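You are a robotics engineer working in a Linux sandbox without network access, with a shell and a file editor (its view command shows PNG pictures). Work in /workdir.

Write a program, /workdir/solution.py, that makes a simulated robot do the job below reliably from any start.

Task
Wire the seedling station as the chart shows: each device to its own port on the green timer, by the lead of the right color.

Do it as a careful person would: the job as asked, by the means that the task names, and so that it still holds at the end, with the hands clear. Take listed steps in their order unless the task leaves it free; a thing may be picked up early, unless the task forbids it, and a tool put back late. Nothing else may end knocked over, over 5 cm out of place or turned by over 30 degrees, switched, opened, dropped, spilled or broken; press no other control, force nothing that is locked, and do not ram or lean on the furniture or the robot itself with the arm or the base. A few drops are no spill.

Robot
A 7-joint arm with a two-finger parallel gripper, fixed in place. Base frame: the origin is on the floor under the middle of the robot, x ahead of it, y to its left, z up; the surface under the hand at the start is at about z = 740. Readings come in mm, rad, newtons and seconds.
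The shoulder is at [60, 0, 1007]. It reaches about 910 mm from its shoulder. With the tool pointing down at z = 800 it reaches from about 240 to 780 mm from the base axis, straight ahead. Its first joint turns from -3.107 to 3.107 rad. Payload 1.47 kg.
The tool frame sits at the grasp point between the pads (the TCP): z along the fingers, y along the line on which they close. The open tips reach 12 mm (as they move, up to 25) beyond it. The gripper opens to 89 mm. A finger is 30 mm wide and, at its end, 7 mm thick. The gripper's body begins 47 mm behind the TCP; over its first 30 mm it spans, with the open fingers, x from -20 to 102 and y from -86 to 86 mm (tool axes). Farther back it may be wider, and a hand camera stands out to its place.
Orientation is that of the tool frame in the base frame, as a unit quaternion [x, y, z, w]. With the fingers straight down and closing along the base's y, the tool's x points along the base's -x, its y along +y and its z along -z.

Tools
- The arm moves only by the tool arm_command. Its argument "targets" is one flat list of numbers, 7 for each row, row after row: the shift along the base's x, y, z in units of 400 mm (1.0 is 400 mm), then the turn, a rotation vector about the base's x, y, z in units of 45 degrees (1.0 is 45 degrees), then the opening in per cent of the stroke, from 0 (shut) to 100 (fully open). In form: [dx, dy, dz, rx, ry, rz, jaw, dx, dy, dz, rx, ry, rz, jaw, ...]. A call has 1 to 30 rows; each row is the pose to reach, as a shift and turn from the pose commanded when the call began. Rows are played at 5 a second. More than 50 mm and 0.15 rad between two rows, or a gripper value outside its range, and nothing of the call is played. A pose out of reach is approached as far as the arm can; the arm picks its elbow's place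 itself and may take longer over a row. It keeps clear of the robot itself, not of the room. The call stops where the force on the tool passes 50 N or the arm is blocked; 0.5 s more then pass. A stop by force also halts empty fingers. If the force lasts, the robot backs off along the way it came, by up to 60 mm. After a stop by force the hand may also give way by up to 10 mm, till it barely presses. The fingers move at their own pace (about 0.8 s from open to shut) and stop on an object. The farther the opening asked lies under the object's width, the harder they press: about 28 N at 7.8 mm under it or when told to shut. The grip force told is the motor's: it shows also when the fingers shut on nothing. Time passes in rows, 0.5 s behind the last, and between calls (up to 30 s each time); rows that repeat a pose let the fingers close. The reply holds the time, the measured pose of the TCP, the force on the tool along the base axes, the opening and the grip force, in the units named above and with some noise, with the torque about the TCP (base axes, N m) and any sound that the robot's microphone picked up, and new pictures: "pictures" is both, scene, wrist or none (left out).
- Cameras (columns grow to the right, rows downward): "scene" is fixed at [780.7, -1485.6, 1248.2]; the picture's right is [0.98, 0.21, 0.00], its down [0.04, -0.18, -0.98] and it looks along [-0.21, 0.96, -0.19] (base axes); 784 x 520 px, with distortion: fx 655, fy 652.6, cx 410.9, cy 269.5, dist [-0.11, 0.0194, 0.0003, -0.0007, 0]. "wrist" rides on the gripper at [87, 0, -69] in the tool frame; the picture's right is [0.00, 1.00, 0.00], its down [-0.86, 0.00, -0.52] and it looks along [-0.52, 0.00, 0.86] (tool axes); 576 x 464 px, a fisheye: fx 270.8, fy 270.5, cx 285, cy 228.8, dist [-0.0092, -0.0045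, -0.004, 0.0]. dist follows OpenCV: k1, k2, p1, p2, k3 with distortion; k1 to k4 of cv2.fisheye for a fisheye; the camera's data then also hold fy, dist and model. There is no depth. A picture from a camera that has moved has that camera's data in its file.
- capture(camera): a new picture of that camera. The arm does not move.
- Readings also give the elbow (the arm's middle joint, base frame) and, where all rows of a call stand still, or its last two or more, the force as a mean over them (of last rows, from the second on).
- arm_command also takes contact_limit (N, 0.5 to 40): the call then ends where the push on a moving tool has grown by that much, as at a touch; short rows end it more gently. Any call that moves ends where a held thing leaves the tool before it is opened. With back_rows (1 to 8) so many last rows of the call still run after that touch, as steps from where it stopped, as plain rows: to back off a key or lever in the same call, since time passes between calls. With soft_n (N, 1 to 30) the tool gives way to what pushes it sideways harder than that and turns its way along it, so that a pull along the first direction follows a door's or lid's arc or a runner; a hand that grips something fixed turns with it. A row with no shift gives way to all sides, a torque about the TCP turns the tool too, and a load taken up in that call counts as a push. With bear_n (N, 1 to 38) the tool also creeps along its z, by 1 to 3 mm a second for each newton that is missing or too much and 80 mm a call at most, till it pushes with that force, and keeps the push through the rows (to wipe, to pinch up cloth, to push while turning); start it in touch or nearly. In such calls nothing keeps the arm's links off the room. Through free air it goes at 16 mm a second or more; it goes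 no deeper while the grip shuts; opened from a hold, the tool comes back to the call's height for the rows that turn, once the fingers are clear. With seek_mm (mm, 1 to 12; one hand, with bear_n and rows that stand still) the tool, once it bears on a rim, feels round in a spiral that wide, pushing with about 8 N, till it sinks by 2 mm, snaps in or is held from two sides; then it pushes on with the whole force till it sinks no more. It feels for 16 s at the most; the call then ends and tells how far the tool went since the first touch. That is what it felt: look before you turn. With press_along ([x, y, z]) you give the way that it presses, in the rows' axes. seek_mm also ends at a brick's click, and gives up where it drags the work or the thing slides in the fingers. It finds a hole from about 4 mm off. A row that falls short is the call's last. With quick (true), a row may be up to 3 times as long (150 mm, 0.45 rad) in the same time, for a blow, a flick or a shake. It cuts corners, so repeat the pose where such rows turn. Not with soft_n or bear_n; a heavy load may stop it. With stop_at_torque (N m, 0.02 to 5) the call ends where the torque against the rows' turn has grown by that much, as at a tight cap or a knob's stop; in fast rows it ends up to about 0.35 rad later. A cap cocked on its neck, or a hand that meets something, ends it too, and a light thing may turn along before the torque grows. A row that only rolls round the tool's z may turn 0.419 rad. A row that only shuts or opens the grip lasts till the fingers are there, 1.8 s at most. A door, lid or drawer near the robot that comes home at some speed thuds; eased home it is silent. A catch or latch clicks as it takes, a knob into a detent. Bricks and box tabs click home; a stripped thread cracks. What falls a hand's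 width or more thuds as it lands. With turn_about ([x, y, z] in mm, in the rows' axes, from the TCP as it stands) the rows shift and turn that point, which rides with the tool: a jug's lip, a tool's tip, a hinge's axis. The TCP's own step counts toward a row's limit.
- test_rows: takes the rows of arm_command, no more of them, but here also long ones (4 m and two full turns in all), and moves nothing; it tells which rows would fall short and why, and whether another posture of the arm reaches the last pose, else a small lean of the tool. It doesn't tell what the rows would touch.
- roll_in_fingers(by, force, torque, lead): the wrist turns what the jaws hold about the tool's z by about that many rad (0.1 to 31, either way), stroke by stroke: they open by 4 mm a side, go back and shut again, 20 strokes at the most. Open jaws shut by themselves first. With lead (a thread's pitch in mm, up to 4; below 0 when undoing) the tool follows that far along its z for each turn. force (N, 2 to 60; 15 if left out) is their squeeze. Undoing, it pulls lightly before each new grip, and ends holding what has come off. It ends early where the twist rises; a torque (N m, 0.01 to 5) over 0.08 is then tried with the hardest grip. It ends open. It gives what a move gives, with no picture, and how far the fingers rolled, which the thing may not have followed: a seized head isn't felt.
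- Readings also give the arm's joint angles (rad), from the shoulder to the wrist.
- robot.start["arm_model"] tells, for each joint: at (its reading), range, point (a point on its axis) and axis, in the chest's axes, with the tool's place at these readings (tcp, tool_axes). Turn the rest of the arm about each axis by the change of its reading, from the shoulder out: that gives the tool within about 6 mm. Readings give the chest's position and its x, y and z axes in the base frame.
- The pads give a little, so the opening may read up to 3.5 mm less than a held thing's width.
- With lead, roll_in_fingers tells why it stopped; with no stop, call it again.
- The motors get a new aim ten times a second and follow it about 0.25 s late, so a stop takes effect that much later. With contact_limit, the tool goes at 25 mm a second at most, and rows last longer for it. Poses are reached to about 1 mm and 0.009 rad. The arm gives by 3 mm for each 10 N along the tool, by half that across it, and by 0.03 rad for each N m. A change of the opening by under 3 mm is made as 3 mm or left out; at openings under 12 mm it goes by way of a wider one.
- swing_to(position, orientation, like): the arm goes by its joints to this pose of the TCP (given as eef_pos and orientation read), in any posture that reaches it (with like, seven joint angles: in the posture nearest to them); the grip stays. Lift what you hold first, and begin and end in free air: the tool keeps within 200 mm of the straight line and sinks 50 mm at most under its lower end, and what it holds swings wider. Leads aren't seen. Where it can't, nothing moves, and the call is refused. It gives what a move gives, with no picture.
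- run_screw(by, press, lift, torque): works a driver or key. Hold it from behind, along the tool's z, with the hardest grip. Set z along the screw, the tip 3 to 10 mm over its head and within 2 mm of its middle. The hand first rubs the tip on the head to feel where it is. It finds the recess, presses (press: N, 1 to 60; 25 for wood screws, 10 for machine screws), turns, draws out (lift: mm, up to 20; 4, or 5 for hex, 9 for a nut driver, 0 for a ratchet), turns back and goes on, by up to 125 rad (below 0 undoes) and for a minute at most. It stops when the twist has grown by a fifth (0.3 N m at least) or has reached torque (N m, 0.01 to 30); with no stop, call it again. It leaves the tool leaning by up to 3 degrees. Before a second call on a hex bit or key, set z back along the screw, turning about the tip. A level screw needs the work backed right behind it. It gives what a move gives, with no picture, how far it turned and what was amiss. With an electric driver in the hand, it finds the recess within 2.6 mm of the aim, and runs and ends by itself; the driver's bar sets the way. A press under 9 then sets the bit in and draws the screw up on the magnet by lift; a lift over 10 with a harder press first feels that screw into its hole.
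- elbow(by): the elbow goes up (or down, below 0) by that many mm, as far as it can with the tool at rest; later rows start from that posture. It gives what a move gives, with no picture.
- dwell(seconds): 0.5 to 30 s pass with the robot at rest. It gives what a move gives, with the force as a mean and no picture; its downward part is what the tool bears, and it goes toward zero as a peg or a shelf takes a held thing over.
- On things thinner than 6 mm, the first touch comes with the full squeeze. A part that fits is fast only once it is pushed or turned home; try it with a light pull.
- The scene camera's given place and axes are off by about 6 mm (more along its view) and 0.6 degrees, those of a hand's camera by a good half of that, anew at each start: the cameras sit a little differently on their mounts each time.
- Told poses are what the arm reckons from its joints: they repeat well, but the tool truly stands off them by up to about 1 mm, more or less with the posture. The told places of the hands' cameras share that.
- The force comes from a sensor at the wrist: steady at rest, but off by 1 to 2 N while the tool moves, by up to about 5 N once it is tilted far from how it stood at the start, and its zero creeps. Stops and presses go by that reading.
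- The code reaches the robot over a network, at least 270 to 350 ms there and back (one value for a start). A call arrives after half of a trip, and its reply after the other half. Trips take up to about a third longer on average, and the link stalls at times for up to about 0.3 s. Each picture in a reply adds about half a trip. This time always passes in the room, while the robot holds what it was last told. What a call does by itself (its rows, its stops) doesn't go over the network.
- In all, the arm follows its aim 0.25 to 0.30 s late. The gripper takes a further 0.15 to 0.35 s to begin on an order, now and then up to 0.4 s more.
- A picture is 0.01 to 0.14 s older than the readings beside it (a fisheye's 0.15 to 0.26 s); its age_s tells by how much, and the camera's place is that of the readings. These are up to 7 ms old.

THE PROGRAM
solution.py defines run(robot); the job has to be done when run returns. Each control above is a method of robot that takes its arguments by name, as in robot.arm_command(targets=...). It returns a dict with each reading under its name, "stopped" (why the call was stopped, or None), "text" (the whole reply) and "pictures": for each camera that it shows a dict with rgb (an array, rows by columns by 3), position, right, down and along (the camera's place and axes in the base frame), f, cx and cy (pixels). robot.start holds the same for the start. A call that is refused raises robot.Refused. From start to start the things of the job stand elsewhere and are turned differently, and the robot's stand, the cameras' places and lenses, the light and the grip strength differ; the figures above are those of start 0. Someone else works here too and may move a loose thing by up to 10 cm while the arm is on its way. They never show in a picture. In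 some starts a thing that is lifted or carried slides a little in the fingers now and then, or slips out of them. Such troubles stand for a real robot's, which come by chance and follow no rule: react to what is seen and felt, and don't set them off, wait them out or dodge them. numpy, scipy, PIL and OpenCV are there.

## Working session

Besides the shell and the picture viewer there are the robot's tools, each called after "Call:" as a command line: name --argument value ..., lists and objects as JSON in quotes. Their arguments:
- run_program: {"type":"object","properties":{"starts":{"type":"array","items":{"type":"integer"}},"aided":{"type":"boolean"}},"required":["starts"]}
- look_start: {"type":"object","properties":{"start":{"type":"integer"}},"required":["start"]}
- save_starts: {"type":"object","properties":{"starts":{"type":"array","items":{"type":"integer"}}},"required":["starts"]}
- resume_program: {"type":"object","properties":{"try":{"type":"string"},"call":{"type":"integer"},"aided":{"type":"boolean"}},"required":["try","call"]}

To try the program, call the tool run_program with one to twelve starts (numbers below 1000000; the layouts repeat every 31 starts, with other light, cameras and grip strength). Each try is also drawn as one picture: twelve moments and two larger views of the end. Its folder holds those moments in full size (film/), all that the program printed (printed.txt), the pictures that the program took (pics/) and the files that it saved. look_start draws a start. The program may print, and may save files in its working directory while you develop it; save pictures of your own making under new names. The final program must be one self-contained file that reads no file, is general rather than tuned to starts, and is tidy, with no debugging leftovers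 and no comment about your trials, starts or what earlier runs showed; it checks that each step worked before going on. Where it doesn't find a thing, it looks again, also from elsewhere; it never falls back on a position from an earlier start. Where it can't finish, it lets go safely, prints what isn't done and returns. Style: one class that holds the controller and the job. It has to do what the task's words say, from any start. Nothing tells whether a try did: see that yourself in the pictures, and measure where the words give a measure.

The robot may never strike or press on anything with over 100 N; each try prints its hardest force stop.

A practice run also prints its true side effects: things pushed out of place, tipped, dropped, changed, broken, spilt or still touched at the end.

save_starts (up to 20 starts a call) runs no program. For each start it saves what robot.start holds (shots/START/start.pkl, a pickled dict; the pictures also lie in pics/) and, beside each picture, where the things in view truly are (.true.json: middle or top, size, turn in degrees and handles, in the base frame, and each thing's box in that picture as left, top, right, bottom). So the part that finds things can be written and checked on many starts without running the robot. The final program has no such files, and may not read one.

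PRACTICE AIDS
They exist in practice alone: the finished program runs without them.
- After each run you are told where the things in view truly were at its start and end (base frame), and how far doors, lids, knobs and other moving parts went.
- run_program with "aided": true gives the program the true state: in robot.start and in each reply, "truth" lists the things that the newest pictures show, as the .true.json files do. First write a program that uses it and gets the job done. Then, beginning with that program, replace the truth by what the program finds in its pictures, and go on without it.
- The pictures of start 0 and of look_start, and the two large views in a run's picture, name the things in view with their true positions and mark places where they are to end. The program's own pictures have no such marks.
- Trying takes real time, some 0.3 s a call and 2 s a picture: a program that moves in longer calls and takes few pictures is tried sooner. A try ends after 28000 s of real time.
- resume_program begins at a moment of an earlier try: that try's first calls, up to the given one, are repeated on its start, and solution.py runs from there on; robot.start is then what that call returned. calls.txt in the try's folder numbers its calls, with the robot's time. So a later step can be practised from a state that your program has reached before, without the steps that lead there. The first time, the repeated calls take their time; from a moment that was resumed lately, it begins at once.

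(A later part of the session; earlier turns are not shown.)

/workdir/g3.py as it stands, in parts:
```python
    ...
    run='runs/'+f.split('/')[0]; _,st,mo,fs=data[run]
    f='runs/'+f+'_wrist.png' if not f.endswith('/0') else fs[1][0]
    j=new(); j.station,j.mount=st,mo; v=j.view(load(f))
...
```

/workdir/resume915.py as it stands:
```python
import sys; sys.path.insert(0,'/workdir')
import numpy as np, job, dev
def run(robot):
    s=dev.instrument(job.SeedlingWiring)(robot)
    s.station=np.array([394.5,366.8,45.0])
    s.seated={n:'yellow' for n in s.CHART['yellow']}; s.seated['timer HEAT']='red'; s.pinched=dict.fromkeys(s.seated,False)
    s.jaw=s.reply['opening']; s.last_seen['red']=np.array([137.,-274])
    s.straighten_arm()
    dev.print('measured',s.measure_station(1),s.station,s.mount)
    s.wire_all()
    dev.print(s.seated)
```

View /workdir/v/b.jpg

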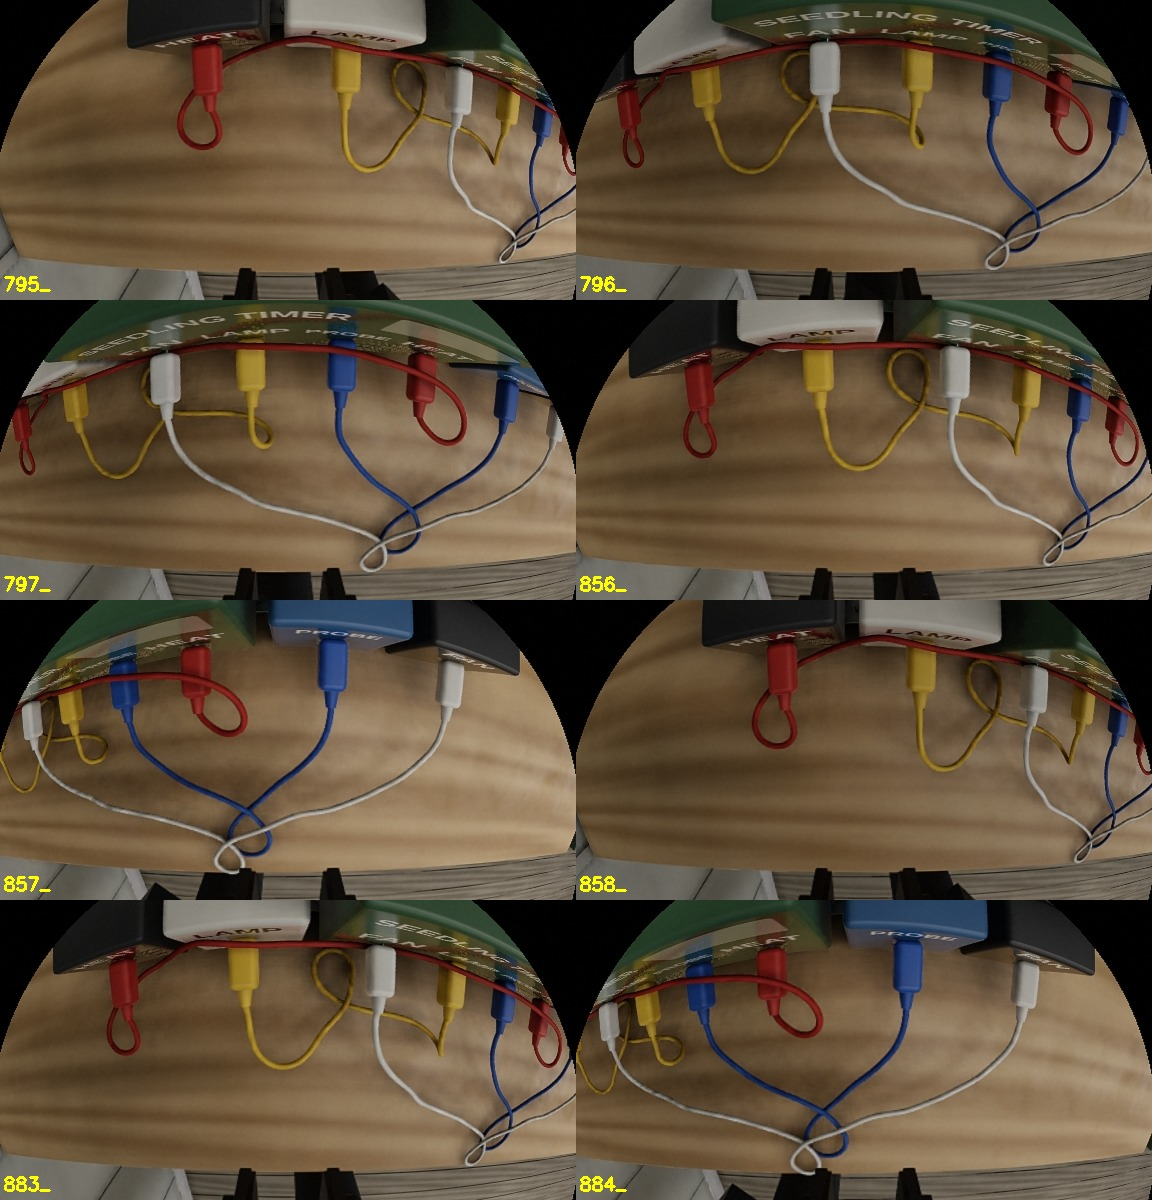

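View /workdir/v/c.jpg

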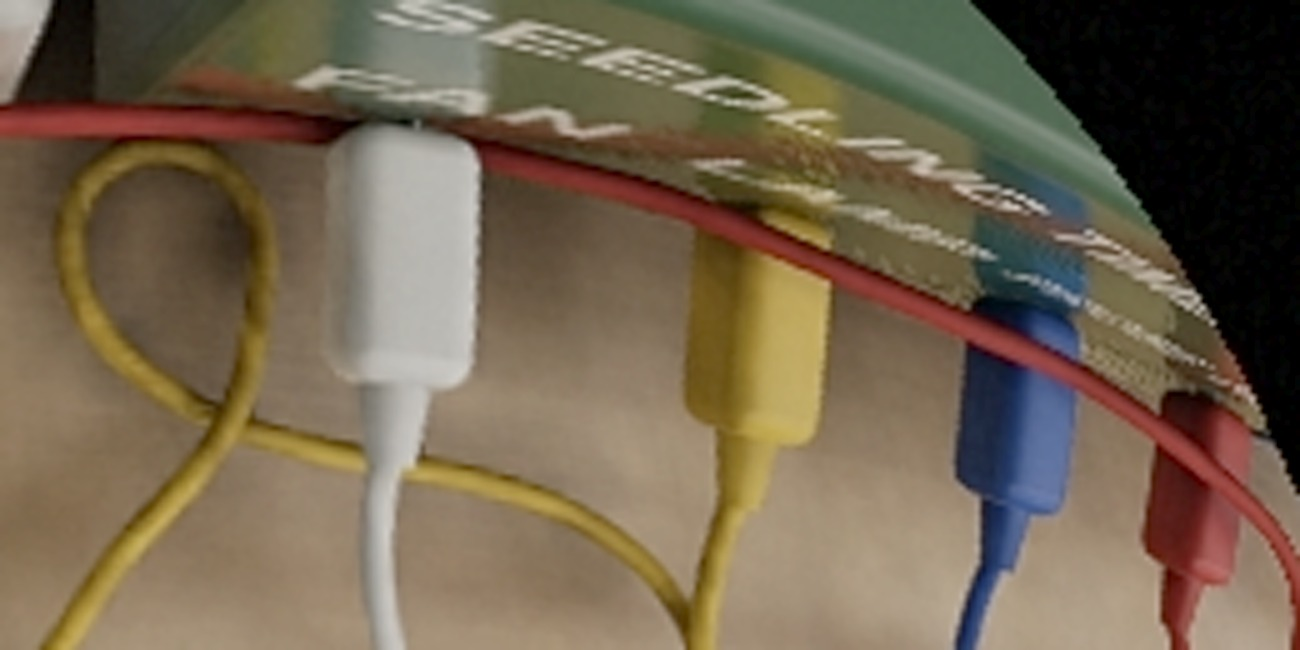

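```bash
cd /workdir && sed -n 1,70p solution.py; sed -n 1040,1434p solution.py
```

```text
"""Wires the seedling station: four leads, each from a timer port to its device.

Places are given in the station's frame, in mm: u into the front faces, v to
the left along them, h above the table, from the foot of the timer's front.
A hand pose is (u, v, h, yaw, tilt, roll) of the point that holds a plug's axis.
Yaw is where a held plug points, tilt leans the finger tips that way, and roll
leans them to the left of it (degrees).
"""
from contextlib import suppress
from functools import lru_cache
from itertools import cycle, product
from types import SimpleNamespace

import cv2
import numpy as np
from scipy import ndimage
from scipy.optimize import least_squares, minimize
from scipy.sparse.csgraph import dijkstra
from scipy.spatial.distance import cdist
from scipy.spatial.transform import Rotation


class SeedlingWiring:
    # The station: its sockets from left to right, and the wiring on its chart.
    SOCKETS = {"heat mat": 236.5, "grow lamp": 157.5, "timer FAN": 78.0, "timer LAMP": 26.0,
               "timer PROBE": -26.0, "timer HEAT": -78.0, "soil probe": -157.5, "fan": -236.5}
    CHART = {"yellow": ("timer LAMP", "grow lamp"), "red": ("timer HEAT", "heat mat"),
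             "blue": ("timer PROBE", "soil probe"), "white": ("timer FAN", "fan")}
    SOCKET_HEIGHT = 40.0
    PLAY = 2.5           # how far a plug that is home may seem to stand out
    TABLE_Z = 740.0
    BENCH = (-195.0, 300.0, -580.0, 590.0)
    # Solids as (u0, u1, v0, v1, h0, h1).
    CHART_ZONE = np.array([(172 + 0.3 * h, 400, -460, 150, h, h + 40) for h in range(0, 280, 40)])
    SOLIDS = np.array([
        (0, 80, -108, 108, 0, 115),       # timer
        (0, 60, 204, 269, 0, 76),         # heat mat controller
        (0, 80, 125, 190, 0, 76),         # lamp base
        (0, 80, -190, -125, 0, 76),       # probe box
        (0, 80, -269, -204, 0, 76),       # fan base
        (33, 70, -291, -182, 100, 162),   # fan ring
        (33, 70, -278, -195, 76, 186),
        (102, 184, -197, -115, 0, 72),    # pot
        (50, 150, -163, -151, 72, 135),   # probe wire
        (48, 110, 150, 165, 76, 190),     # lamp arm
        (100, 330, 150, 165, 160, 340),
        (185, 380, 165, 308, 0, 62),      # seed tray
        (26, 54, 269, 290, 0, 7),         # screw tabs
        (26, 54, -290, -269, 0, 7),
    ], float)

    # A lead. Its plug's body, sleeve and first bit of cord as (back, front, half width, heights).
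    CORD_RADIUS = 2.0
    PLUG_WIDTH = 16.0
    PLUG_SHAPE = ((-15, 15, 8, (0, 4, 8, 12, 16)), (-26, -15, 4, (6, 10)), (-36, -26, 2, (7,)))

    # The robot.
    SHOULDER = np.array([60.0, 0.0, 1007.0])
    STAND = np.array([(-200.0, 160, -213, 213, 0, 740)])    # a solid in the base frame
    GRIP_DEPTH = 20.5    # from the TCP to a held plug's axis
    TIP_DEPTH = 25.0     # from the TCP to the tips, at small openings
    STROKE = 89.0
    TILT = 15.0
    SETBACK = 6.0        # from a plug's middle back to where it is held
    PIN_REACH = 31.5     # from there to the tip of its pin
    HOVER = 60.0         # how far from a grip the hand takes its last look
    DRAG_HEIGHT = 30.0
    LANE = -120.0        # u of the free lane in front of the station
    INNER_LANE = -70.0   # farther from the table's edge, for a plug that has no other one trailing

                    self.failures.append((earlier, 1.5))
        return None

    def is_ready(self, grip):
        """Whether the hand stands right above a grip that it has just seen well."""
        change = self.backed(self.wound(grip.pose, slack=14), self.HOVER) - self.aim()
        seen = grip.kind == "cord" or (grip.plug.fresh and (grip.plug.sure > 0.08 or grip.kind != "direct"))
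        return seen and np.hypot(*change[:2]) < 25 and abs(change[3:]).sum() < 30

    def lower(self, pose):
        """Eases the fingers down to a pose, or to just over what they touch; tells how far above it they are."""
        if not self.move(pose, step=4, contact_limit=3.5):
            self.move(self.shifted(self.aim(), dh=0.8))
        return self.measured()[2] - pose[2]

    def take(self, grip):
        """Lowers the fingers round a plug or a cord and shuts them; tells whether they hold it."""
        pose = self.wound(grip.pose, slack=14)
        self.raise_elbow()
        if not self.move(self.backed(pose, self.HOVER - 10), self.backed(pose, 26), jaw=grip.jaw, rest=1):
            return False
        if grip.kind == "cord":
            landed = self.lower(self.shifted(pose, dh=-3)) < 6.5
        else:
            landed = self.lower(pose) + pose[2] < self.tip_height(pose, grip.jaw) + 8
        if landed:
            self.move(jaw=0, rest=3)
        return landed and self.holds(grip.kind)

    def rake(self, grip):
        """Sets the shut fingers on a plug and slides it along; tells whether they went all the way."""
        pose = self.wound(grip.pose, slack=14)
        self.raise_elbow()
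        landed = (self.move(self.backed(pose, self.HOVER - 10), self.shifted(pose, dh=14), jaw=0, rest=1)
                  and self.lower(self.shifted(pose, dh=-2)) < 12)
        sunk = self.shifted(self.aim(), dh=-1.5)
        return landed and self.move(sunk, sunk + grip.way[0] - grip.pose, step=8, contact_limit=15)

    def let_go(self, jaw=30.0):
        """Opens the fingers and draws them up, high enough for any loop of cord to slip off them."""
        if self.jaw < jaw:
            self.move(jaw=jaw, rest=2)
        low = self.aim()
        clear = self.pulled_in(self.backed(low, self.HOVER))
        tops = [self.within_stops(self.pulled_in(np.r_[self.backed(low, height - low[2])[:4], 0, 0]), 15)
                for height in (240, 160) if height > clear[2]]
        way = [clear, *[top for top in tops if self.room_along([clear, top], jaw) > 5][:1]]
        for opening in (self.jaw, 10.0, 45.0):
            self.move(*way, jaw=opening, step=15, contact_limit=4)
            if "force" not in (self.reply["stopped"] or ""):
                break
            self.move(clear, self.backed(low, 30), step=15, contact_limit=10)

    def haul(self, way, limit, tugs=0):
        """Takes what is held along a way; tells whether it got there.

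        If the cord catches, the hand tugs lightly so many times more, and then gives it slack.
        """
        passed = [self.aim()]
        for pose in way:
            self.raise_elbow()
            arrived = self.move(pose, step=25, contact_limit=limit)
            if not arrived and "left the tool" in self.reply["text"] and self.holds("direct"):
                arrived = self.move(pose, step=25, contact_limit=limit)
            while not arrived and tugs and self.holds("direct"):
                arrived, tugs = self.move(pose, step=25, contact_limit=limit), tugs - 1
            if not arrived:
                back = next((p for p in passed[::-1] if np.linalg.norm((p - self.aim())[:3]) > 40), passed[0])
                share = min(1.0, 50 / (np.linalg.norm((back - self.aim())[:3]) + 1e-6))
                self.move(self.aim() + share * (back - self.aim()), step=15)
                return False
            passed.append(pose)
        return True

    def hoist(self, colour, other=None):
        """Lifts a whole lead by the held plug, so that it comes free of all else, and lets it down in the open.

        If the lead's other plug is given, the hand rises over it, so as not to tow it along the station
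        or hook it under the table's edge. Near that edge the hand leans less, to keep its wrist before the robot.
        """
        start, top = self.backed(self.aim(), 100), self.lead_length(colour) + 20
        over = np.maximum(other.place[:2], (self.BENCH[0] + 10, self.BENCH[2])) if other else start[:2]
        lean = np.interp(over[0], (self.BENCH[0], self.INNER_LANE), (self.TILT, 45))
        v, yaw = 440 * np.sign(over[1]), 360.0 * round(start[3] / 360)
        stops = [start, (*over, top, yaw, lean, 0), (30, v, top, yaw, 45, 0), (30, v, top - 80, yaw, 45, 0),
                 (self.LANE, 0.9 * v, 100, yaw, start[4], 0)]
        way = np.vstack([start, *(np.linspace(a, b, 4)[1:] for a, b in zip(stops, stops[1:]))])
        self.haul([self.within_stops(self.pulled_in(pose), 10) for pose in way], 8, tugs=2)
        self.last_seen[colour] = np.array([30.0, v])

    def set_down(self):
        """Lowers what the fingers hold onto the table, right below."""
        pose = self.aim()
        pose[2] = self.tip_height(pose, 30.0) + 1.5
        if self.reply["opening"] > 0.6 and self.room_along([self.aim(), pose], 30.0) > 2:
            self.move(pose, step=8, contact_limit=3.5)

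    def lay_aside(self, colour, tilt):
        """Lays the held plug, which is level at that tilt, on a bare spot of the table, and keeps hold of it."""
        self.move(self.within_stops(np.r_[self.aim()[:4], tilt, 0], 0), contact_limit=6)
        self.survey(None, colour, 0)
        plug = SimpleNamespace(place=self.aim()[[0, 1, 3]], colour=colour)
        way = self.plan_drag(SimpleNamespace(pose=self.aim(), plug=plug, leash=0.0), [])[1]
        arrived = bool(way) and self.haul(way, 6)
        self.set_down()
        return arrived

    def grip_anew(self):
        """Lets the plug in the fingers settle flat on the table, and grips it again."""
        pose, jaw = self.aim(), self.reply["opening"] + 5
        pose[2] = self.tip_height(pose, jaw) + 1.2
        self.move(jaw=jaw, rest=2)
        landed = self.lower(pose) < 6
        self.move(jaw=0, rest=3)
        return landed and self.holds("direct")

    def push_home(self, home, limit):
        """Pushes the held plug straight in, the harder the more way it makes, till it clicks.

        Tells whether it clicked, whether it did so without jumping home, where the hand got,
        how much way it made, and how far above the socket's middle the push acted.
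        """
        zero = self.wrench()
        self.move(self.shifted(home, du=-14), self.shifted(home, du=-3), step=3, contact_limit=3.5)
        clicked = "snap" in self.reply["text"]
        self.move(rest=2)
        depths, pushes, moments = [self.measured()[0]], 1e-6, 0.0
        for _ in range(16):
            (force, torque), now = self.wrench() - zero, self.measured()
            arm = self.backed(now, self.GRIP_DEPTH)[:3] - [0, now[1], self.SOCKET_HEIGHT]
            pushes, moments = pushes + force[0] ** 2, moments + force[0] * (torque + np.cross(arm, force))[1]
            depths.append(now[0])
            if clicked or -force[0] > min(limit, 14 + 7 * (now[0] - depths[0])) or now[0] > home[0] + 5:
                break
            step = np.r_[2.5, 0.35 * force[1], 0.6 + 0.35 * force[2], 0.8 * (home - now)[3:]]
            arrived = self.move(self.aim() + step, rest=2, pressing=True)
            clicked = "snap" in self.reply["text"]
            if not (arrived or clicked):
                break
        self.move(np.r_[self.measured()[:3], home[3:]], step=8, rest=2)
        return SimpleNamespace(clicked=clicked, pinched=-force[0] > 20 and now[0] - depths[-2] < 1.2, place=now,
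                               way=now[0] - depths[0], height=np.clip(moments / pushes, -12, 12))

    def home_pose(self, name, tilt, drop=0.0):
        """The hand's pose with a plug home in a socket, whose axis lies that far under the grip point.

        The hand rolls about the plug where the last joint would else go the long way round and wind the cord up.
        """
        yaw = 360.0 * round(self.aim()[3] / 360)
        for roll in np.arange(0.0, 31.0, 2) * (-1 if yaw else 1):
            cos, sin = drop * self.heading(roll)
            pose = np.array([-15 - self.SETBACK, self.SOCKETS[name] - sin, self.SOCKET_HEIGHT + cos, yaw, tilt, roll])
            if self.within_stops(pose, 5)[3] == yaw:
                break
        return pose

    def carry(self, front, colour):
        """Carries the held plug to a pose before a socket, higher each time that its lead catches."""
        lane = self.INNER_LANE if self.tails(colour) else self.LANE
        for heights in ((70, 110, 170), (170,), (250,)):
            if self.haul(self.route(front, heights, lane)[1], 7) or not self.holds("direct"):
                return self.holds("direct")
        return False

    def insert(self, name, colour, tilt, drop):
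        """Plugs in the plug that is held before a socket, and lets it go; tells whether it went home.

        A plug that has slid in the fingers stalls. If its pin is on the rim, the hand shifts it and tilts it
        a little, or tries to either side if its height is right; if the pin jams in the hole, the hand tilts it
        about the pin's tip. Where it goes in corrects the station's place.
        """
        rim, side, sides = np.inf, 0.0, cycle((2.0, -2.0, 0.0))
        for limit in (32, 32, 32, 36, 40, 40):
            home = self.shifted(self.home_pose(name, tilt, drop), dv=side)
            self.move(self.shifted(home, du=-20), step=8, rest=3)
            if not self.holds("direct"):
                break
            push = self.push_home(home, limit)
            if push.clicked:
                self.seated[name], self.pinched[name] = colour, push.pinched
                miss = np.clip(side + push.place[1] - home[1], -4, 4)
                self.station[:2] += 0.4 * miss * self.heading(self.station[2] + 90)
                self.let_go(self.reply["opening"] + 11)
                return True
            self.move(self.shifted(self.aim(), du=-16), step=5, contact_limit=30)
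            rim, drop = min(rim, push.place[0]), drop + push.place[2] - home[2]
            if push.way < 0.6 and push.place[0] < rim + 1.5:
                turn, drop = -push.height, drop - push.height
                side = next(sides) if abs(push.height) < 2 else side
            else:
                turn = 8 * np.sign(push.height - 0.5)
            for share in (1.0, 0.7, 0.4, 0.0):
                turned = tilt + share * turn, drop - share * self.PIN_REACH * np.radians(turn)
                if self.clearance(self.shifted(self.home_pose(name, *turned), du=-2), self.PLUG_WIDTH) > 1:
                    break
            tilt, drop = turned
        self.move(self.shifted(self.aim(), du=-20), step=8, contact_limit=10)
        return False

    def plug_in(self, colour, tilt, drop):
        """Takes the held plug to the nearer of its free sockets and plugs it in, or else lays it down.

        The plug is level at that tilt, and its axis lies that far under the grip point.
        """
        free = [name for name in self.CHART[colour] if name not in self.seated]
        name = min(free, key=lambda name: abs(self.SOCKETS[name] - self.aim()[1]))
        for last_try in (False, True):
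            arrived = self.carry(self.shifted(self.home_pose(name, tilt, drop), du=-26), colour)
            if arrived and self.insert(name, colour, tilt, drop):
                return True
            self.last_seen[colour] = self.aim()[:2]
            if not (self.holds("plug") and self.lay_aside(colour, tilt) and arrived and not last_try
                    and self.grip_anew()):
                break
            tilt, drop = self.seat_in_hand()
        if arrived and last_try:
            self.balked[colour] = self.aim()[:2]
        self.let_go()
        return False

    def seat_in_hand(self):
        """The tilt and drop of a plug that has just been gripped on the table."""
        held = self.measured()
        return held[4], held[2] - max(self.PLUG_WIDTH, self.reply["opening"]) / 2

    def grip_seated(self, name, gap):
        """Shuts the fingers on a plug that stands out by that gap from its socket; tells whether they hold it.

        If they find none, the socket counts as free again.
        """
        self.straighten_arm()
        self.travel(self.pulled_in([self.INNER_LANE, self.SOCKETS[name], 150, 0, self.TILT, 0]), jaw=30.0)
        pose = self.shifted(self.home_pose(name, self.TILT), du=-gap)
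        self.move(self.within_stops(self.backed(pose, self.HOVER), 5), self.backed(pose, 30))
        self.lower(pose)
        if np.linalg.norm((self.measured() - pose)[:3]) < 3:
            self.move(jaw=0, rest=3)
            if not self.holds("plug"):
                del self.seated[name]
        return self.jaw == 0 and self.holds("plug")

    def feel_for(self, name):
        """Whether the fingers find a plug in a socket."""
        found = self.grip_seated(name, 0.0)
        self.let_go()
        return found

    def unplug(self, name, gap):
        """Draws a plug that stands out by that gap from its socket; tells whether the hand has it."""
        if self.grip_seated(name, gap) and self.holds("direct"):
            out = self.shifted(self.aim(), du=-24)
            if not self.move(out, step=2, contact_limit=40) and self.holds("direct"):
                self.move(out, step=2, contact_limit=40)
            if self.holds("direct") and self.measured()[0] < out[0] + 4:
                del self.seated[name]
                return True
        self.let_go()
        return False

    def reseat(self, name, colour, gap):
        """Draws out a plug that isn't home, and plugs it in anew."""
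        if self.unplug(name, gap) and not self.insert(name, colour, self.TILT, 0.0):
            self.lay_aside(colour, self.TILT)
            self.let_go()

    def free_loose_end(self, colour):
        """Where a lead's loose end is cornered, caught or over the table's edge, hoists it by the other end."""
        end = self.plugs[0] if self.plugs else self.hidden_plug(colour)
        if self.unplug(next(name for name in self.seated if self.seated[name] == colour), 0.0):
            self.hoist(colour, end)
            self.plug_in(colour, self.TILT, 0.0)

    # ------------------------------------------------------------------ the job

    def plug_ends(self, colour):
        """Gets the loose ends of a lead into the open and plugs them in, till that has failed too often."""
        self.failures, self.drags, misses = [], 0, 0
        for _ in range(10):
            grip = misses < 2 * self.loose_ends(colour) and self.find_grip(colour)
            if not grip:
                break
            if grip.kind == "rake":
                self.failures.append((grip, 2.0 if self.rake(grip) else 4.0))
                self.let_go(0.0)
            elif not self.take(grip):
                self.failures.append((grip, 4.0))
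                self.let_go(grip.jaw)
            elif grip.kind == "direct":
                tilt, drop = self.seat_in_hand()
                if self.crossers(colour):
                    self.hoist(colour)
                misses = 0 if self.plug_in(colour, tilt, drop) else misses + 1
            else:
                self.drags += 1
                self.failures.append((grip, 1.5 if self.haul(grip.way, 6) else 4.0))
                self.set_down()
                self.let_go()

    def wire(self, colour):
        """Plugs in a lead. A shorter one that lies across it comes first, as it would else be towed along."""
        if self.loose_ends(colour) == 2:
            self.plugs = []
            self.straighten_arm()
            self.survey(next(self.lookouts(colour)), colour, self.STROKE)
            for other in self.crossers(colour):
                if self.lead_length(other) < self.lead_length(colour) - 50:
                    self.wire(other)
        for last_try in (False, False, True):
            self.plug_ends(colour)
            if self.loose_ends(colour) != 1 or last_try:
                break
            self.free_loose_end(colour)

    def draw_in_slack(self):
        """Where the robot's stand is close to the table, draws in the cords that hang over the edge toward it."""
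        origin, frame = self.station_frame()
        edge = self.grid([self.BENCH[0] + 2], np.arange(*self.BENCH[2:]), [0]).reshape(-1, 3)
        edge = edge[self.distance_to(self.STAND, origin + frame.apply(edge)) < 70, :2]
        if not len(edge):
            return
        self.failures, middle = [], (-100, edge[:, 1].mean())
        lookout = self.pulled_in([*middle, 150, self.bearing(middle) + 20, 0, 0])
        for _ in range(6):
            self.straighten_arm()
            table = self.map_table(self.look(lookout, jaw=self.STROKE))
            grips = [grip for colour in self.CHART if not self.loose_ends(colour)
                     for grip in self.slack_grips(table, colour, edge)]
            if not grips:
                return
            grip = min(grips, key=lambda grip: grip.cost)
            self.failures.append((grip, 2.0))
            if self.travel(self.backed(grip.pose, self.HOVER), jaw=grip.jaw) and self.take(grip):
                self.haul(grip.way, 5)
                self.set_down()
            self.let_go()
        print("Not done: a cord may still hang over the table's edge, by the robot's stand.")

    def measure_gaps(self):
        """Looks down on the plugs that were put in: how much farther each stands out than most, inf if unseen."""
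        gaps, usual = dict.fromkeys(self.seated, np.inf), 0.0
        self.straighten_arm()
        for v in (130, -130, *(self.SOCKETS[name] + 30 for name in self.seated)):
            names = [name for name in gaps if gaps[name] - usual > self.PLAY and abs(self.SOCKETS[name] - v) < 110]
            if names:
                view = self.look(self.pulled_in([-118, v, 110, 180, 0, 0]), jaw=30.0)
                for name in names:
                    gaps[name] = min(gaps[name], self.plug_gap(view, name, self.seated[name]))
                usual = np.clip(np.median([gap for gap in gaps.values() if gap < np.inf] or [0]), -4, 4)
        return {name: gap - usual for name, gap in gaps.items()}

    def inspect(self):
        """Feels for the plugs that don't show, and reseats those that aren't home; tells whether all were in."""
        gaps, colours = self.measure_gaps(), dict(self.seated)
        for name in gaps:
            if gaps[name] == np.inf and self.feel_for(name):
                gaps[name] = 0.0
        faults = {name: colours[name] for name in gaps if gaps[name] > self.PLAY or self.pinched[name]}
        for name, colour in faults.items():
            self.last_seen[colour] = np.array([self.LANE, self.SOCKETS[name]])
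            if gaps[name] < np.inf:
                self.reseat(name, colour, np.clip(gaps[name], 2, 10))
            else:
                self.seated.pop(name, None)
        return not faults

    def wire_all(self):
        """Goes over the leads till each plug is seen to be in, three times at the most, and takes the hand away."""
        for _ in range(3):
            for colour in self.CHART:
                self.wire(colour)
            self.draw_in_slack()
            if self.inspect() and len(self.seated) == len(self.SOCKETS):
                break
        self.travel(self.pulled_in(np.r_[self.LANE, self.aim()[1], 260, self.aim()[3], 0, 0]))

    def work(self):
        try:
            if self.find_station():
                self.wire_all()
            else:
                print("The station was not found.")
        except self.robot.Refused as refusal:
            print(f"The robot refused a call: {refusal}")
            with suppress(self.robot.Refused):
                if self.jaw == 0:
                    self.set_down()
                self.let_go()
        for colour, ends in self.CHART.items():
            for name in ends:
                if name not in self.seated:
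                    print(f"Not done: the {colour} lead is not plugged into the {name} socket.")


def run(robot):
    SeedlingWiring(robot).work()
```

```bash
cd /workdir && ls; cat build.sh; ls parts; awk '$1>=660' runs/066_start946/calls.txt | tr '\n' ';' | cut -c1-6000; ls runs/066_start946/pics/*wrist.png | sed 's/.*\///; s/_wrist.png//' | sort -n | tr '\n' ' '
```

```text
__pycache__
an.sh
br.py
br.sh
build.sh
cal0.py
call.txt
cs.py
depth.py
dev.py
devfeel.py
devsol.py
exp.py
exp_base.py
firsts.py
g0.py
g1.py
g2.py
g3.py
g4.py
g5.py
gaps.pkl
geo.py
held.pkl
held.py
insp.pkl
job.py
last2.py
mont.py
ortho.py
p.sh
parts
parts_v10
parts_v11
parts_v12
parts_v13
parts_v14
parts_v15
parts_v16
parts_v2
parts_v3
parts_v5
parts_v6
parts_v7
parts_v8
parts_v9
peek.py
ph.py
pics
plate.py
proto.py
pushes.pkl
res.py
resume529.py
resume633.py
resume853.py
resume915.py
runs
sheet.py
sheet2.py
sheets.py
shots
show.py
solution.py
solution_v10.py
solution_v11.py
solution_v12.py
solution_v13.py
solution_v14.py
solution_v15.py
solution_v16.py
solution_v9.py
st0.pkl
st0.py
start0
sv.py
t1.py
t10.py
t11.py
t12.py
t13.py
t14.py
t15.py
t16.py
t17.py
t18.py
t19.py
t2.py
t20.py
t3.py
t4.py
t5.py
t6.py
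t7.py
t8.py
t9.py
tg.py
tp.py
v
wire.py
wr.py
cd /workdir; cat parts/*.py > job.py
00_head.py
10_motion.py
20_camera.py
30_station.py
40_leads.py
50_grips.py
60_handling.py
70_job.py
99_tail.py
660 1754.3 s arm_command;661 1758.2 s arm_command;662 1760.7 s arm_command;663 1763.0 s arm_command;664 1765.0 s arm_command;665 1768.5 s arm_command;666 1769.6 s arm_command;667 1779.2 s arm_command;668 1782.2 s arm_command;669 1785.2 s arm_command;670 1788.3 s arm_command;671 1791.3 s arm_command;672 1792.6 s elbow;673 1796.2 s arm_command;674 1797.3 s elbow;675 1798.5 s arm_command;676 1799.7 s elbow;677 1801.7 s arm_command;678 1803.4 s arm_command;679 1805.6 s arm_command;680 1807.0 s arm_command;681 1808.6 s arm_command;682 1810.0 s arm_command;683 1811.5 s arm_command;684 1813.1 s arm_command;685 1814.5 s arm_command;686 1816.1 s arm_command;687 1817.6 s arm_command;688 1819.1 s arm_command;689 1820.6 s arm_command;690 1822.1 s arm_command;691 1824.0 s arm_command;692 1825.7 s arm_command;693 1834.5 s arm_command;694 1837.4 s arm_command;695 1839.7 s arm_command;696 1842.7 s arm_command;697 1845.0 s arm_command;698 1847.3 s arm_command;699 1849.5 s arm_command;700 1852.8 s arm_command;701 1853.9 s arm_command;702 1861.7 s arm_command;703 1868.2 s arm_command;704 1874.5 s arm_command;705 1881.0 s arm_command;706 1887.4 s arm_command;707 1888.6 s elbow;708 1891.6 s arm_command;709 1892.8 s elbow;710 1893.9 s arm_command;711 1895.1 s elbow;712 1897.1 s arm_command;713 1898.8 s arm_command;714 1901.1 s arm_command;715 1902.4 s arm_command;716 1903.8 s arm_command;717 1905.4 s arm_command;718 1907.1 s arm_command;719 1908.7 s arm_command;720 1910.2 s arm_command;721 1911.7 s arm_command;722 1913.2 s arm_command;723 1914.7 s arm_command;724 1916.3 s arm_command;725 1918.2 s arm_command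;726 1919.9 s arm_command;727 1928.7 s arm_command;728 1932.6 s arm_command;729 1936.5 s swing_to;730 1940.8 s arm_command;731 1942.7 s arm_command;732 1945.3 s arm_command;733 1948.6 s arm_command;734 1950.7 s arm_command;735 1952.6 s arm_command;736 1953.9 s elbow;737 1960.2 s arm_command;738 1961.7 s arm_command;739 1964.2 s arm_command;740 1966.2 s arm_command;741 1969.7 s arm_command;742 1971.5 s arm_command;743 1973.6 s arm_command;744 1974.9 s arm_command;745 1976.4 s arm_command;746 1978.0 s arm_command;747 1979.6 s arm_command;748 1981.1 s arm_command;749 1982.6 s arm_command;750 1984.1 s arm_command;751 1985.6 s arm_command;752 1987.1 s arm_command;753 1988.6 s arm_command;754 1990.1 s arm_command;755 1991.6 s arm_command;756 1993.2 s arm_command;757 1995.3 s arm_command;758 1997.0 s arm_command;759 1998.9 s arm_command;760 2001.2 s arm_command;761 2002.5 s arm_command;762 2004.0 s arm_command;763 2005.6 s arm_command;764 2007.1 s arm_command;765 2008.6 s arm_command;766 2010.2 s arm_command;767 2011.7 s arm_command;768 2013.2 s arm_command;769 2014.7 s arm_command;770 2016.2 s arm_command;771 2017.7 s arm_command;772 2019.8 s arm_command;773 2021.6 s arm_command;774 2023.5 s arm_command;775 2025.8 s arm_command;776 2027.1 s arm_command;777 2028.6 s arm_command;778 2030.1 s arm_command;779 2031.7 s arm_command;780 2033.3 s arm_command;781 2034.8 s arm_command;782 2036.3 s arm_command;783 2037.8 s arm_command;784 2039.4 s arm_command;785 2040.8 s arm_command;786 2042.4 s arm_command;787 2043.9 s arm_command;788 2045.9 s arm_command;789 2047.9 s arm_command;790 2056.7 s arm_command;791 2062.5 s arm_command;792 2064.3 s arm_command;793 2067.0 s arm_command;794 2070.1 s arm_command;795 2071.5 s elbow;796 2077.8 s arm_command;797 2079.4 s arm_command;798 2081.9 s arm_command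;799 2083.9 s arm_command;800 2087.3 s arm_command;801 2089.0 s arm_command;802 2091.0 s arm_command;803 2092.3 s arm_command;804 2093.9 s arm_command;805 2095.5 s arm_command;806 2097.1 s arm_command;807 2098.6 s arm_command;808 2100.2 s arm_command;809 2101.7 s arm_command;810 2103.2 s arm_command;811 2104.7 s arm_command;812 2106.1 s arm_command;813 2107.7 s arm_command;814 2109.5 s arm_command;815 2111.2 s arm_command;816 2120.1 s arm_command;817 2121.4 s elbow;818 2127.1 s arm_command;819 2128.9 s arm_command;820 2131.8 s arm_command;821 2133.2 s elbow;822 2139.3 s arm_command;823 2140.8 s arm_command;824 2143.3 s arm_command;825 2145.2 s arm_command;826 2148.5 s arm_command;827 2150.2 s arm_command;828 2152.5 s arm_command;829 2153.9 s arm_command;830 2155.4 s arm_command;831 2156.9 s arm_command;832 2158.6 s arm_command;833 2160.1 s arm_command;834 2161.6 s arm_command;835 2163.1 s arm_command;836 2164.7 s arm_command;837 2166.2 s arm_command;838 2167.6 s arm_command;839 2169.2 s arm_command;840 2170.7 s arm_command;841 2172.2 s arm_command;842 2174.3 s arm_command;843 2176.0 s arm_command;844 2184.9 s arm_command;845 2186.3 s arm_command;
000 001 002 003 005 008 011 014 017 057 058 074 077 117 119 120 130 133 142 144 154 155 165 167 205 206 209 210 212 214 215 217 218 220 221 223 329 411 420 421 422 423 468 469 475 476 477 479 481 482 485 486 487 489 491 508 510 525 527 582 583 584 597 600 637 639 706 708 709 720 721 756 757 793 794 795 796 797 856 857 858 883 884 
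```

```bash
cd /workdir && diff <(cat job.py) resume915.py | head -80; cat dev.py | head -80; sed -n 71,150p job.py; sed -n 255,382p job.py
```

```text
1,1432c1,2
< """Wires the seedling station: four leads, each from a timer port to its device.
< 
< Places are given in the station's frame, in mm: u into the front faces, v to
< the left along them, h above the table, from the foot of the timer's front.
< A hand pose is (u, v, h, yaw, tilt, roll) of the point that holds a plug's axis.
< Yaw is where a held plug points, tilt leans the finger tips that way, and roll
< leans them to the left of it (degrees).
< """
< from contextlib import suppress
< from functools import lru_cache
< from itertools import cycle, product
< from types import SimpleNamespace
< 
< import cv2
< import numpy as np
< from scipy import ndimage
< from scipy.optimize import least_squares, minimize
< from scipy.sparse.csgraph import dijkstra
< from scipy.spatial.distance import cdist
< from scipy.spatial.transform import Rotation
< 
< 
< class SeedlingWiring:
<     # The station: its sockets from left to right, and the wiring on its chart.
<     SOCKETS = {"heat mat": 236.5, "grow lamp": 157.5, "timer FAN": 78.0, "timer LAMP": 26.0,
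<                "timer PROBE": -26.0, "timer HEAT": -78.0, "soil probe": -157.5, "fan": -236.5}
<     CHART = {"yellow": ("timer LAMP", "grow lamp"), "red": ("timer HEAT", "heat mat"),
<              "blue": ("timer PROBE", "soil probe"), "white": ("timer FAN", "fan")}
<     SOCKET_HEIGHT = 40.0
<     PLAY = 2.5           # how far a plug that is home may seem to stand out
<     TABLE_Z = 740.0
<     BENCH = (-195.0, 300.0, -580.0, 590.0)
<     # Solids as (u0, u1, v0, v1, h0, h1).
<     CHART_ZONE = np.array([(172 + 0.3 * h, 400, -460, 150, h, h + 40) for h in range(0, 280, 40)])
<     SOLIDS = np.array([
<         (0, 80, -108, 108, 0, 115),       # timer
<         (0, 60, 204, 269, 0, 76),         # heat mat controller
<         (0, 80, 125, 190, 0, 76),         # lamp base
<         (0, 80, -190, -125, 0, 76),       # probe box
<         (0, 80, -269, -204, 0, 76),       # fan base
<         (33, 70, -291, -182, 100, 162),   # fan ring
<         (33, 70, -278, -195, 76, 186),
<         (102, 184, -197, -115, 0, 72),    # pot
<         (50, 150, -163, -151, 72, 135),   # probe wire
<         (48, 110, 150, 165, 76, 190),     # lamp arm
<         (100, 330, 150, 165, 160, 340),
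<         (185, 380, 165, 308, 0, 62),      # seed tray
<         (26, 54, 269, 290, 0, 7),         # screw tabs
<         (26, 54, -290, -269, 0, 7),
<     ], float)
< 
<     # A lead. Its plug's body, sleeve and first bit of cord as (back, front, half width, heights).
<     CORD_RADIUS = 2.0
<     PLUG_WIDTH = 16.0
<     PLUG_SHAPE = ((-15, 15, 8, (0, 4, 8, 12, 16)), (-26, -15, 4, (6, 10)), (-36, -26, 2, (7,)))
< 
<     # The robot.
<     SHOULDER = np.array([60.0, 0.0, 1007.0])
<     STAND = np.array([(-200.0, 160, -213, 213, 0, 740)])    # a solid in the base frame
<     GRIP_DEPTH = 20.5    # from the TCP to a held plug's axis
<     TIP_DEPTH = 25.0     # from the TCP to the tips, at small openings
<     STROKE = 89.0
<     TILT = 15.0
<     SETBACK = 6.0        # from a plug's middle back to where it is held
<     PIN_REACH = 31.5     # from there to the tip of its pin
<     HOVER = 60.0         # how far from a grip the hand takes its last look
<     DRAG_HEIGHT = 30.0
<     LANE = -120.0        # u of the free lane in front of the station
<     INNER_LANE = -70.0   # farther from the table's edge, for a plug that has no other one trailing
< 
<     def __init__(self, robot):
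<         self.robot = robot
<         self.reply = robot.start
<         self.station = np.zeros(3)       # x, y and yaw in the base frame
<         self.mount = np.zeros(6)         # correction of the wrist camera's turn and place
<         self.jaw = self.STROKE
<         self.follow_arm()
<         self.seated = {}                 # socket: colour of the plug in it
<         self.pinched = {}                # socket: whether a cord seemed to be in its plug's way
import pickle, time, builtins, numpy as np
_log=None
def print(*a):
    global _log
    if _log is None: _log=open('log.txt','w')
    builtins.print(*a,file=_log,flush=True)
class Spy:
    """Logs each call of the robot."""
    def __init__(s,robot):
        s._r=robot; s.start=robot.start; s.Refused=robot.Refused; s.n=0; s.log=[]
    def __getattr__(s,name):
        f=getattr(s._r,name)
        def g(**k):
            o=f(**k); s.n+=1
            extra=[l for l in o['text'].split('\n') if not l.startswith(('chest','elbow','joints allow','t:','eef_pos','orientation','force','mean force','torque','opening','finger_force','joint angles'))]
            job=getattr(s,'job',None)
            if 'eef_pos' in o and job is not None:
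                from scipy.spatial.transform import Rotation
                m=job.to_pose(np.array(o['eef_pos']),Rotation.from_quat(o['orientation'])); m[3]=job.wrap(m[3])
                F=job.station_frame()[1].inv().apply(o.get('mean force',o['force']))
                if o.get('pictures') and o.get('truth'):
                    org,fr=job.station_frame()
                    extra.append('TRUE '+' '.join(f"{t['name'][0]}{np.round(fr.inv().apply(np.array(t['centre'])-org)).astype(int).tolist()}/{job.wrap(t['yaw']+90-job.station[2]):.0f}/{t.get('tilt')}".replace(' ','') for t in o['truth'] if t['name'].endswith('plug')))
                print(f"  #{s.n} {name[:4]} t={o['t']} at={m.round(1).tolist()} F={F.round(1).tolist()} w={o['opening']} q137={o['joint angles'][0]:.1f},{o['joint angles'][2]:.1f},{o['joint angles'][6]:.1f}",'PIC' if o.get('pictures') else '',' | '.join(x[:250] for x in extra))
            else: print(f'  #{s.n} {name}',o['text'][:300])
            return o
        return g
def instrument(cls):
    import sys; sys.modules[cls.__module__].print=print
    class Dev(cls):
        def __init__(s,robot):
            spy=Spy(robot); super().__init__(spy); spy.job=s; s._seen=set(); s._keep=[]
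        def view(s,shot=None,station=None,mount=None):
            v=super().view(shot,station,mount)
            if station is None and id(v.shot) not in s._seen:
                s._seen.add(id(v.shot)); s._keep.append(v.shot)
                d=dict(shot=v.shot,station=s.station.copy(),mount=s.mount.copy(),jaw=s.jaw,truth=s.reply.get('truth'),seated=dict(s.seated),pose=s.measured(),reply={k:x for k,x in s.reply.items() if k!='pictures'})
                pickle.dump(d,open(f'view_{s.robot.n:04d}.pkl','wb'))
            return v
        def choose_grip(s,table,colour,*a,**k):
            t=time.process_time(); g=super().choose_grip(table,colour,*a,**k)
            print('GRIP',colour,'->',g and (colour,g.kind,g.pose.round(1).tolist(),g.jaw,'cost %.1f'%g.cost,'plug',g.plug.place.round(1).tolist(),'m%.2f s%.2f'%(g.plug.match,getattr(g.plug,'sure',0)))+((round(g.leash),'to',g.way[-1][[0,1,3]].round().tolist()) if g.way else ()),'cpu %.1f'%(time.process_time()-t),[p.place.round().tolist()+[round(float(p.match),2)] for p in s.plugs]); return g
    def wrap(name):
        f=getattr(cls,name)
        def g(s,*a,**k):
            print('>>',name); r=f(s,*a,**k); print('<<',name,r.clicked if name=='push_home' else r if isinstance(r,(bool,np.bool_,str,list,dict)) else ''); return r
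        setattr(Dev,name,g)
    for n in ('find_station','take','rake','plug_in','push_home','lay_aside','grip_anew','set_down','inspect','reseat','insert','hoist','unplug','free_loose_end','draw_in_slack','feel_for','measure_gaps'):
        if hasattr(cls,n): wrap(n)
    return Dev
    def __init__(self, robot):
        self.robot = robot
        self.reply = robot.start
        self.station = np.zeros(3)       # x, y and yaw in the base frame
        self.mount = np.zeros(6)         # correction of the wrist camera's turn and place
        self.jaw = self.STROKE
        self.follow_arm()
        self.seated = {}                 # socket: colour of the plug in it
        self.pinched = {}                # socket: whether a cord seemed to be in its plug's way
        self.cords = {colour: np.zeros((0, 2)) for colour in self.CHART}    # points where a lead showed
        self.last_seen = {}              # colour: where its loose end was last
        self.balked = {}                 # colour: where a plug was laid down that would not go in
        self.plugs = []                  # the loose plugs of the lead in work
        self.failures = []               # grips on it that came to nothing, each with a weight
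        self.drags = 0                   # how often it has been moved

    # ------------------------------------------------------------------ frames

    @staticmethod
    def heading(yaw):
        return np.array([np.cos(np.radians(yaw)), np.sin(np.radians(yaw))])

    @staticmethod
    def direction(way):
        return np.degrees(np.arctan2(way[..., 1], way[..., 0]))

    @staticmethod
    def wrap(angle):
        return (angle + 180.0) % 360.0 - 180.0

    @staticmethod
    def tool_turn(pose):
        return Rotation.from_euler("ZXY", [pose[3], pose[5], 180.0 - pose[4]], degrees=True)

    @staticmethod
    def shifted(pose, du=0.0, dv=0.0, dh=0.0):
        return pose + np.array([du, dv, dh, 0, 0, 0])

    def backed(self, pose, distance):
        """The pose, drawn back along the fingers."""
        return self.shifted(pose, *self.tool_turn(pose).apply([0, 0, -distance]))

    def station_frame(self, station=None):
        x, y, yaw = self.station if station is None else station
        return np.array([x, y, self.TABLE_Z]), Rotation.from_euler("z", yaw, degrees=True)

    def to_base(self, pose):
        """The TCP's place and turn in the base frame for a hand pose."""
        origin, frame = self.station_frame()
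        turn = frame * self.tool_turn(pose)
        return origin + frame.apply(pose[:3]) - turn.apply([0, 0, self.GRIP_DEPTH]), turn

    def to_pose(self, place, turn):
        origin, frame = self.station_frame()
        yaw, roll, pitch = (frame.inv() * turn).as_euler("ZXY", degrees=True)
        near = self.aim_yaw - self.station[2]
        point = frame.inv().apply(place + turn.apply([0, 0, self.GRIP_DEPTH]) - origin)
        return np.r_[point, near + self.wrap(yaw - near), self.wrap(180.0 - pitch), roll]

    def aim(self):
        return self.to_pose(self.aim_place, self.aim_turn)

    def measured(self):
        return self.to_pose(np.array(self.reply["eef_pos"]),
                            Rotation.from_quat(self.reply["orientation"]))

    def follow_arm(self):
        """Takes the measured pose as the aim, with the whole turns that the last joint has made."""
        self.aim_place = np.array(self.reply["eef_pos"], float)
        self.aim_turn = Rotation.from_quat(self.reply["orientation"])
        yaw = self.aim_turn.as_euler("ZXY", degrees=True)[0]
        near = self.direction(self.aim_place - self.SHOULDER) + 180 - np.degrees(self.reply["joint angles"][6])
        self.aim_yaw = near + self.wrap(yaw - near)

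    def wrench(self):
        """The force on the tool and the torque about the TCP (N mm), along the station's axes."""
        force = self.reply.get("mean force", self.reply["force"])
        return self.station_frame()[1].inv().apply([force, 1000 * np.array(self.reply["torque"])])

    def shoulder(self):

    # ------------------------------------------------------------------ motion

    def move(self, *poses, jaw=None, step=45.0, rest=0, picture=False, **options):
        """Goes through the poses in straight lines; tells whether it got to the last."""
        self.jaw = self.jaw if jaw is None else jaw
        path, last = [], self.aim()
        for pose in poses:
            change = pose - last
            turn = np.radians(abs(change[3:]).sum())
            count = int(np.ceil(max((np.linalg.norm(change[:3]) + 25 * turn) / step, turn / 0.135)))
            path += [last + change * (i + 1) / count for i in range(count)]
            last = pose
        path += [last] * max(rest, 2 * picture, not path)
        for first in range(0, len(path), 30):
            if picture and first + 30 >= len(path):
                options["pictures"] = "wrist"
            if not self.play(path[first:first + 30], **options):
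                return False
        return True

    def play(self, path, pressing=False, **options):
        """Sends one call. The next one starts from the measured pose, unless a push is kept up."""
        goals = [self.to_base(pose) for pose in path]
        rows = [np.r_[(place - self.aim_place) / 400,
                      (turn * self.aim_turn.inv()).as_rotvec() / (np.pi / 4),
                      np.clip(100 * self.jaw / self.STROKE, 0, 100)] for place, turn in goals]
        self.reply = self.robot.arm_command(targets=np.ravel(rows).tolist(), **options)
        arrived = not self.reply["stopped"] and "out of reach" not in self.reply["text"]
        self.follow_arm()
        if arrived and pressing:
            self.aim_place, self.aim_turn = goals[-1]
        return arrived

    def in_lane(self, pose, lane=None):
        """The nearest pose in a lane along the station that keeps the arm off the mast on the robot's left."""
        u, shoulder = lane or min(pose[0], self.LANE), self.shoulder()
        v = shoulder[1] + (u - shoulder[0]) * np.tan(np.radians(min(85 - self.station[2], 80)))
        return np.r_[u, min(pose[1], v), pose[2:5], 0]

    def routes(self, start, goal, heights, lane):
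        """Ways from pose to pose that go up, along a lane or else straight over, and down; the shorter first."""
        for height in heights:
            up, over = (self.pulled_in(self.backed(p, max(0.0, height - p[2]))) for p in (start, goal))
            if not lane:
                yield [up, over, goal]
            for wide in (0, 40, 80):
                out, back = (self.pulled_in(self.shifted(p, dv=np.sign(p[1]) * wide * (p[0] > -30)))
                             for p in (up, over))
                leave, enter = (self.in_lane(np.r_[p[:2], height, p[3:]], lane) for p in (out, back))
                along = [self.within_stops(self.pulled_in(pose), 15) for pose in np.linspace(leave, enter, 5)]
                yield [up, out, *along, back, over, goal]

    def route(self, goal, heights, lane=None):
        """The first way to a pose on which the hand is free, else the one with the most room: (room, way)."""
        start, best = self.aim(), (-np.inf, None)
        jaw = max(self.jaw, self.reply["opening"])
        enough = max(3.0, min(15.0, self.clearance(start, jaw), self.clearance(goal, jaw)) - 3)
        for way in self.routes(start, goal, heights, lane):
            room = self.room_along([start, *way], jaw)
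            if room >= enough:
                return room, way
            if room >= best[0]:
                best = (room, way)
        return best

    def travel(self, goal, jaw=None, **options):
        """Takes the empty hand to a pose, feeling its way where that is tight.

        The hand narrows before it goes, and opens when it is there.
        """
        jaw = self.jaw if jaw is None else jaw
        self.jaw = min(self.jaw, jaw)
        goal = self.wound(np.array(goal, float))
        change = goal - self.aim()
        near = np.hypot(*change[:2]) < 70 and abs(change[3]) < 60
        room, way = self.route(goal, (50, 110, 170, 230)[not near:])
        care = {"contact_limit": 6} if room < 5 else {}
        if jaw > self.jaw:
            return self.move(*way, **care) and self.move(jaw=jaw, **options)
        return self.move(*way, **care, **options)

    def raise_elbow(self):
        """Undoes the elbow's sideways drift, which else takes the arm to the mast or the first joint to its stop."""
        if 0.3 < abs(self.reply["joint angles"][2]) < 1.6:
            self.reply = self.robot.elbow(by=200)
            self.follow_arm()

    def straighten_arm(self):
        """Raises the elbow; if the shoulder has turned too far for that, the empty hand swings it back."""
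        self.raise_elbow()
        if abs(self.reply["joint angles"][2]) > 1.1:
            pose = self.aim()
            offset = np.clip(pose[3] - self.bearing(pose), 30, 330)
            pose = self.pulled_in(self.in_lane(np.r_[pose[:2], 280, 0, 0, 0]))
            pose[3] = self.bearing(pose) + offset
            self.move(*self.route(pose, (110, 170))[1], contact_limit=6)
            like = [np.radians(self.direction(self.aim_place - self.SHOULDER)), 0, 0, 2, 0, 1,
                    np.radians(180 - offset)]
            with suppress(self.robot.Refused):
                self.reply = self.robot.swing_to(position=self.reply["eef_pos"], like=list(map(float, like)),
                                                 orientation=self.reply["orientation"])
                self.follow_arm()

    # ------------------------------------------------------------------ camera

    def view(self, shot=None, station=None, mount=None):
        """A wrist picture with its corrected camera, in the station's frame."""
        shot = self.reply["pictures"]["wrist"] if shot is None else shot
        mount = self.mount if mount is None else mount
        origin, frame = self.station_frame(station)
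        told = np.array([shot["right"], shot["down"], shot["along"]], float)
        axes = Rotation.from_rotvec(mount[:3]).as_matrix() @ told @ frame.as_matrix()
        eye = frame.inv().apply(shot["position"] + mount[3:] @ told - origin)
        return SimpleNamespace(shot=shot, rgb=shot["rgb"], axes=axes, eye=eye)

    def look(self, pose=None, **options):
        """The view from a pose, or from as near to it as the arm got."""
        if pose is None or not self.travel(pose, picture=True, **options):
            self.move(picture=True)
        if "wrist" not in self.reply.get("pictures", {}):
            return self.view(self.robot.capture(camera="wrist")["pictures"]["wrist"])
        return self.view()

    @staticmethod
    def lens(shot, angle):
        return angle * np.polyval([*shot["dist"][3::-1], 1.0], angle * angle)
```

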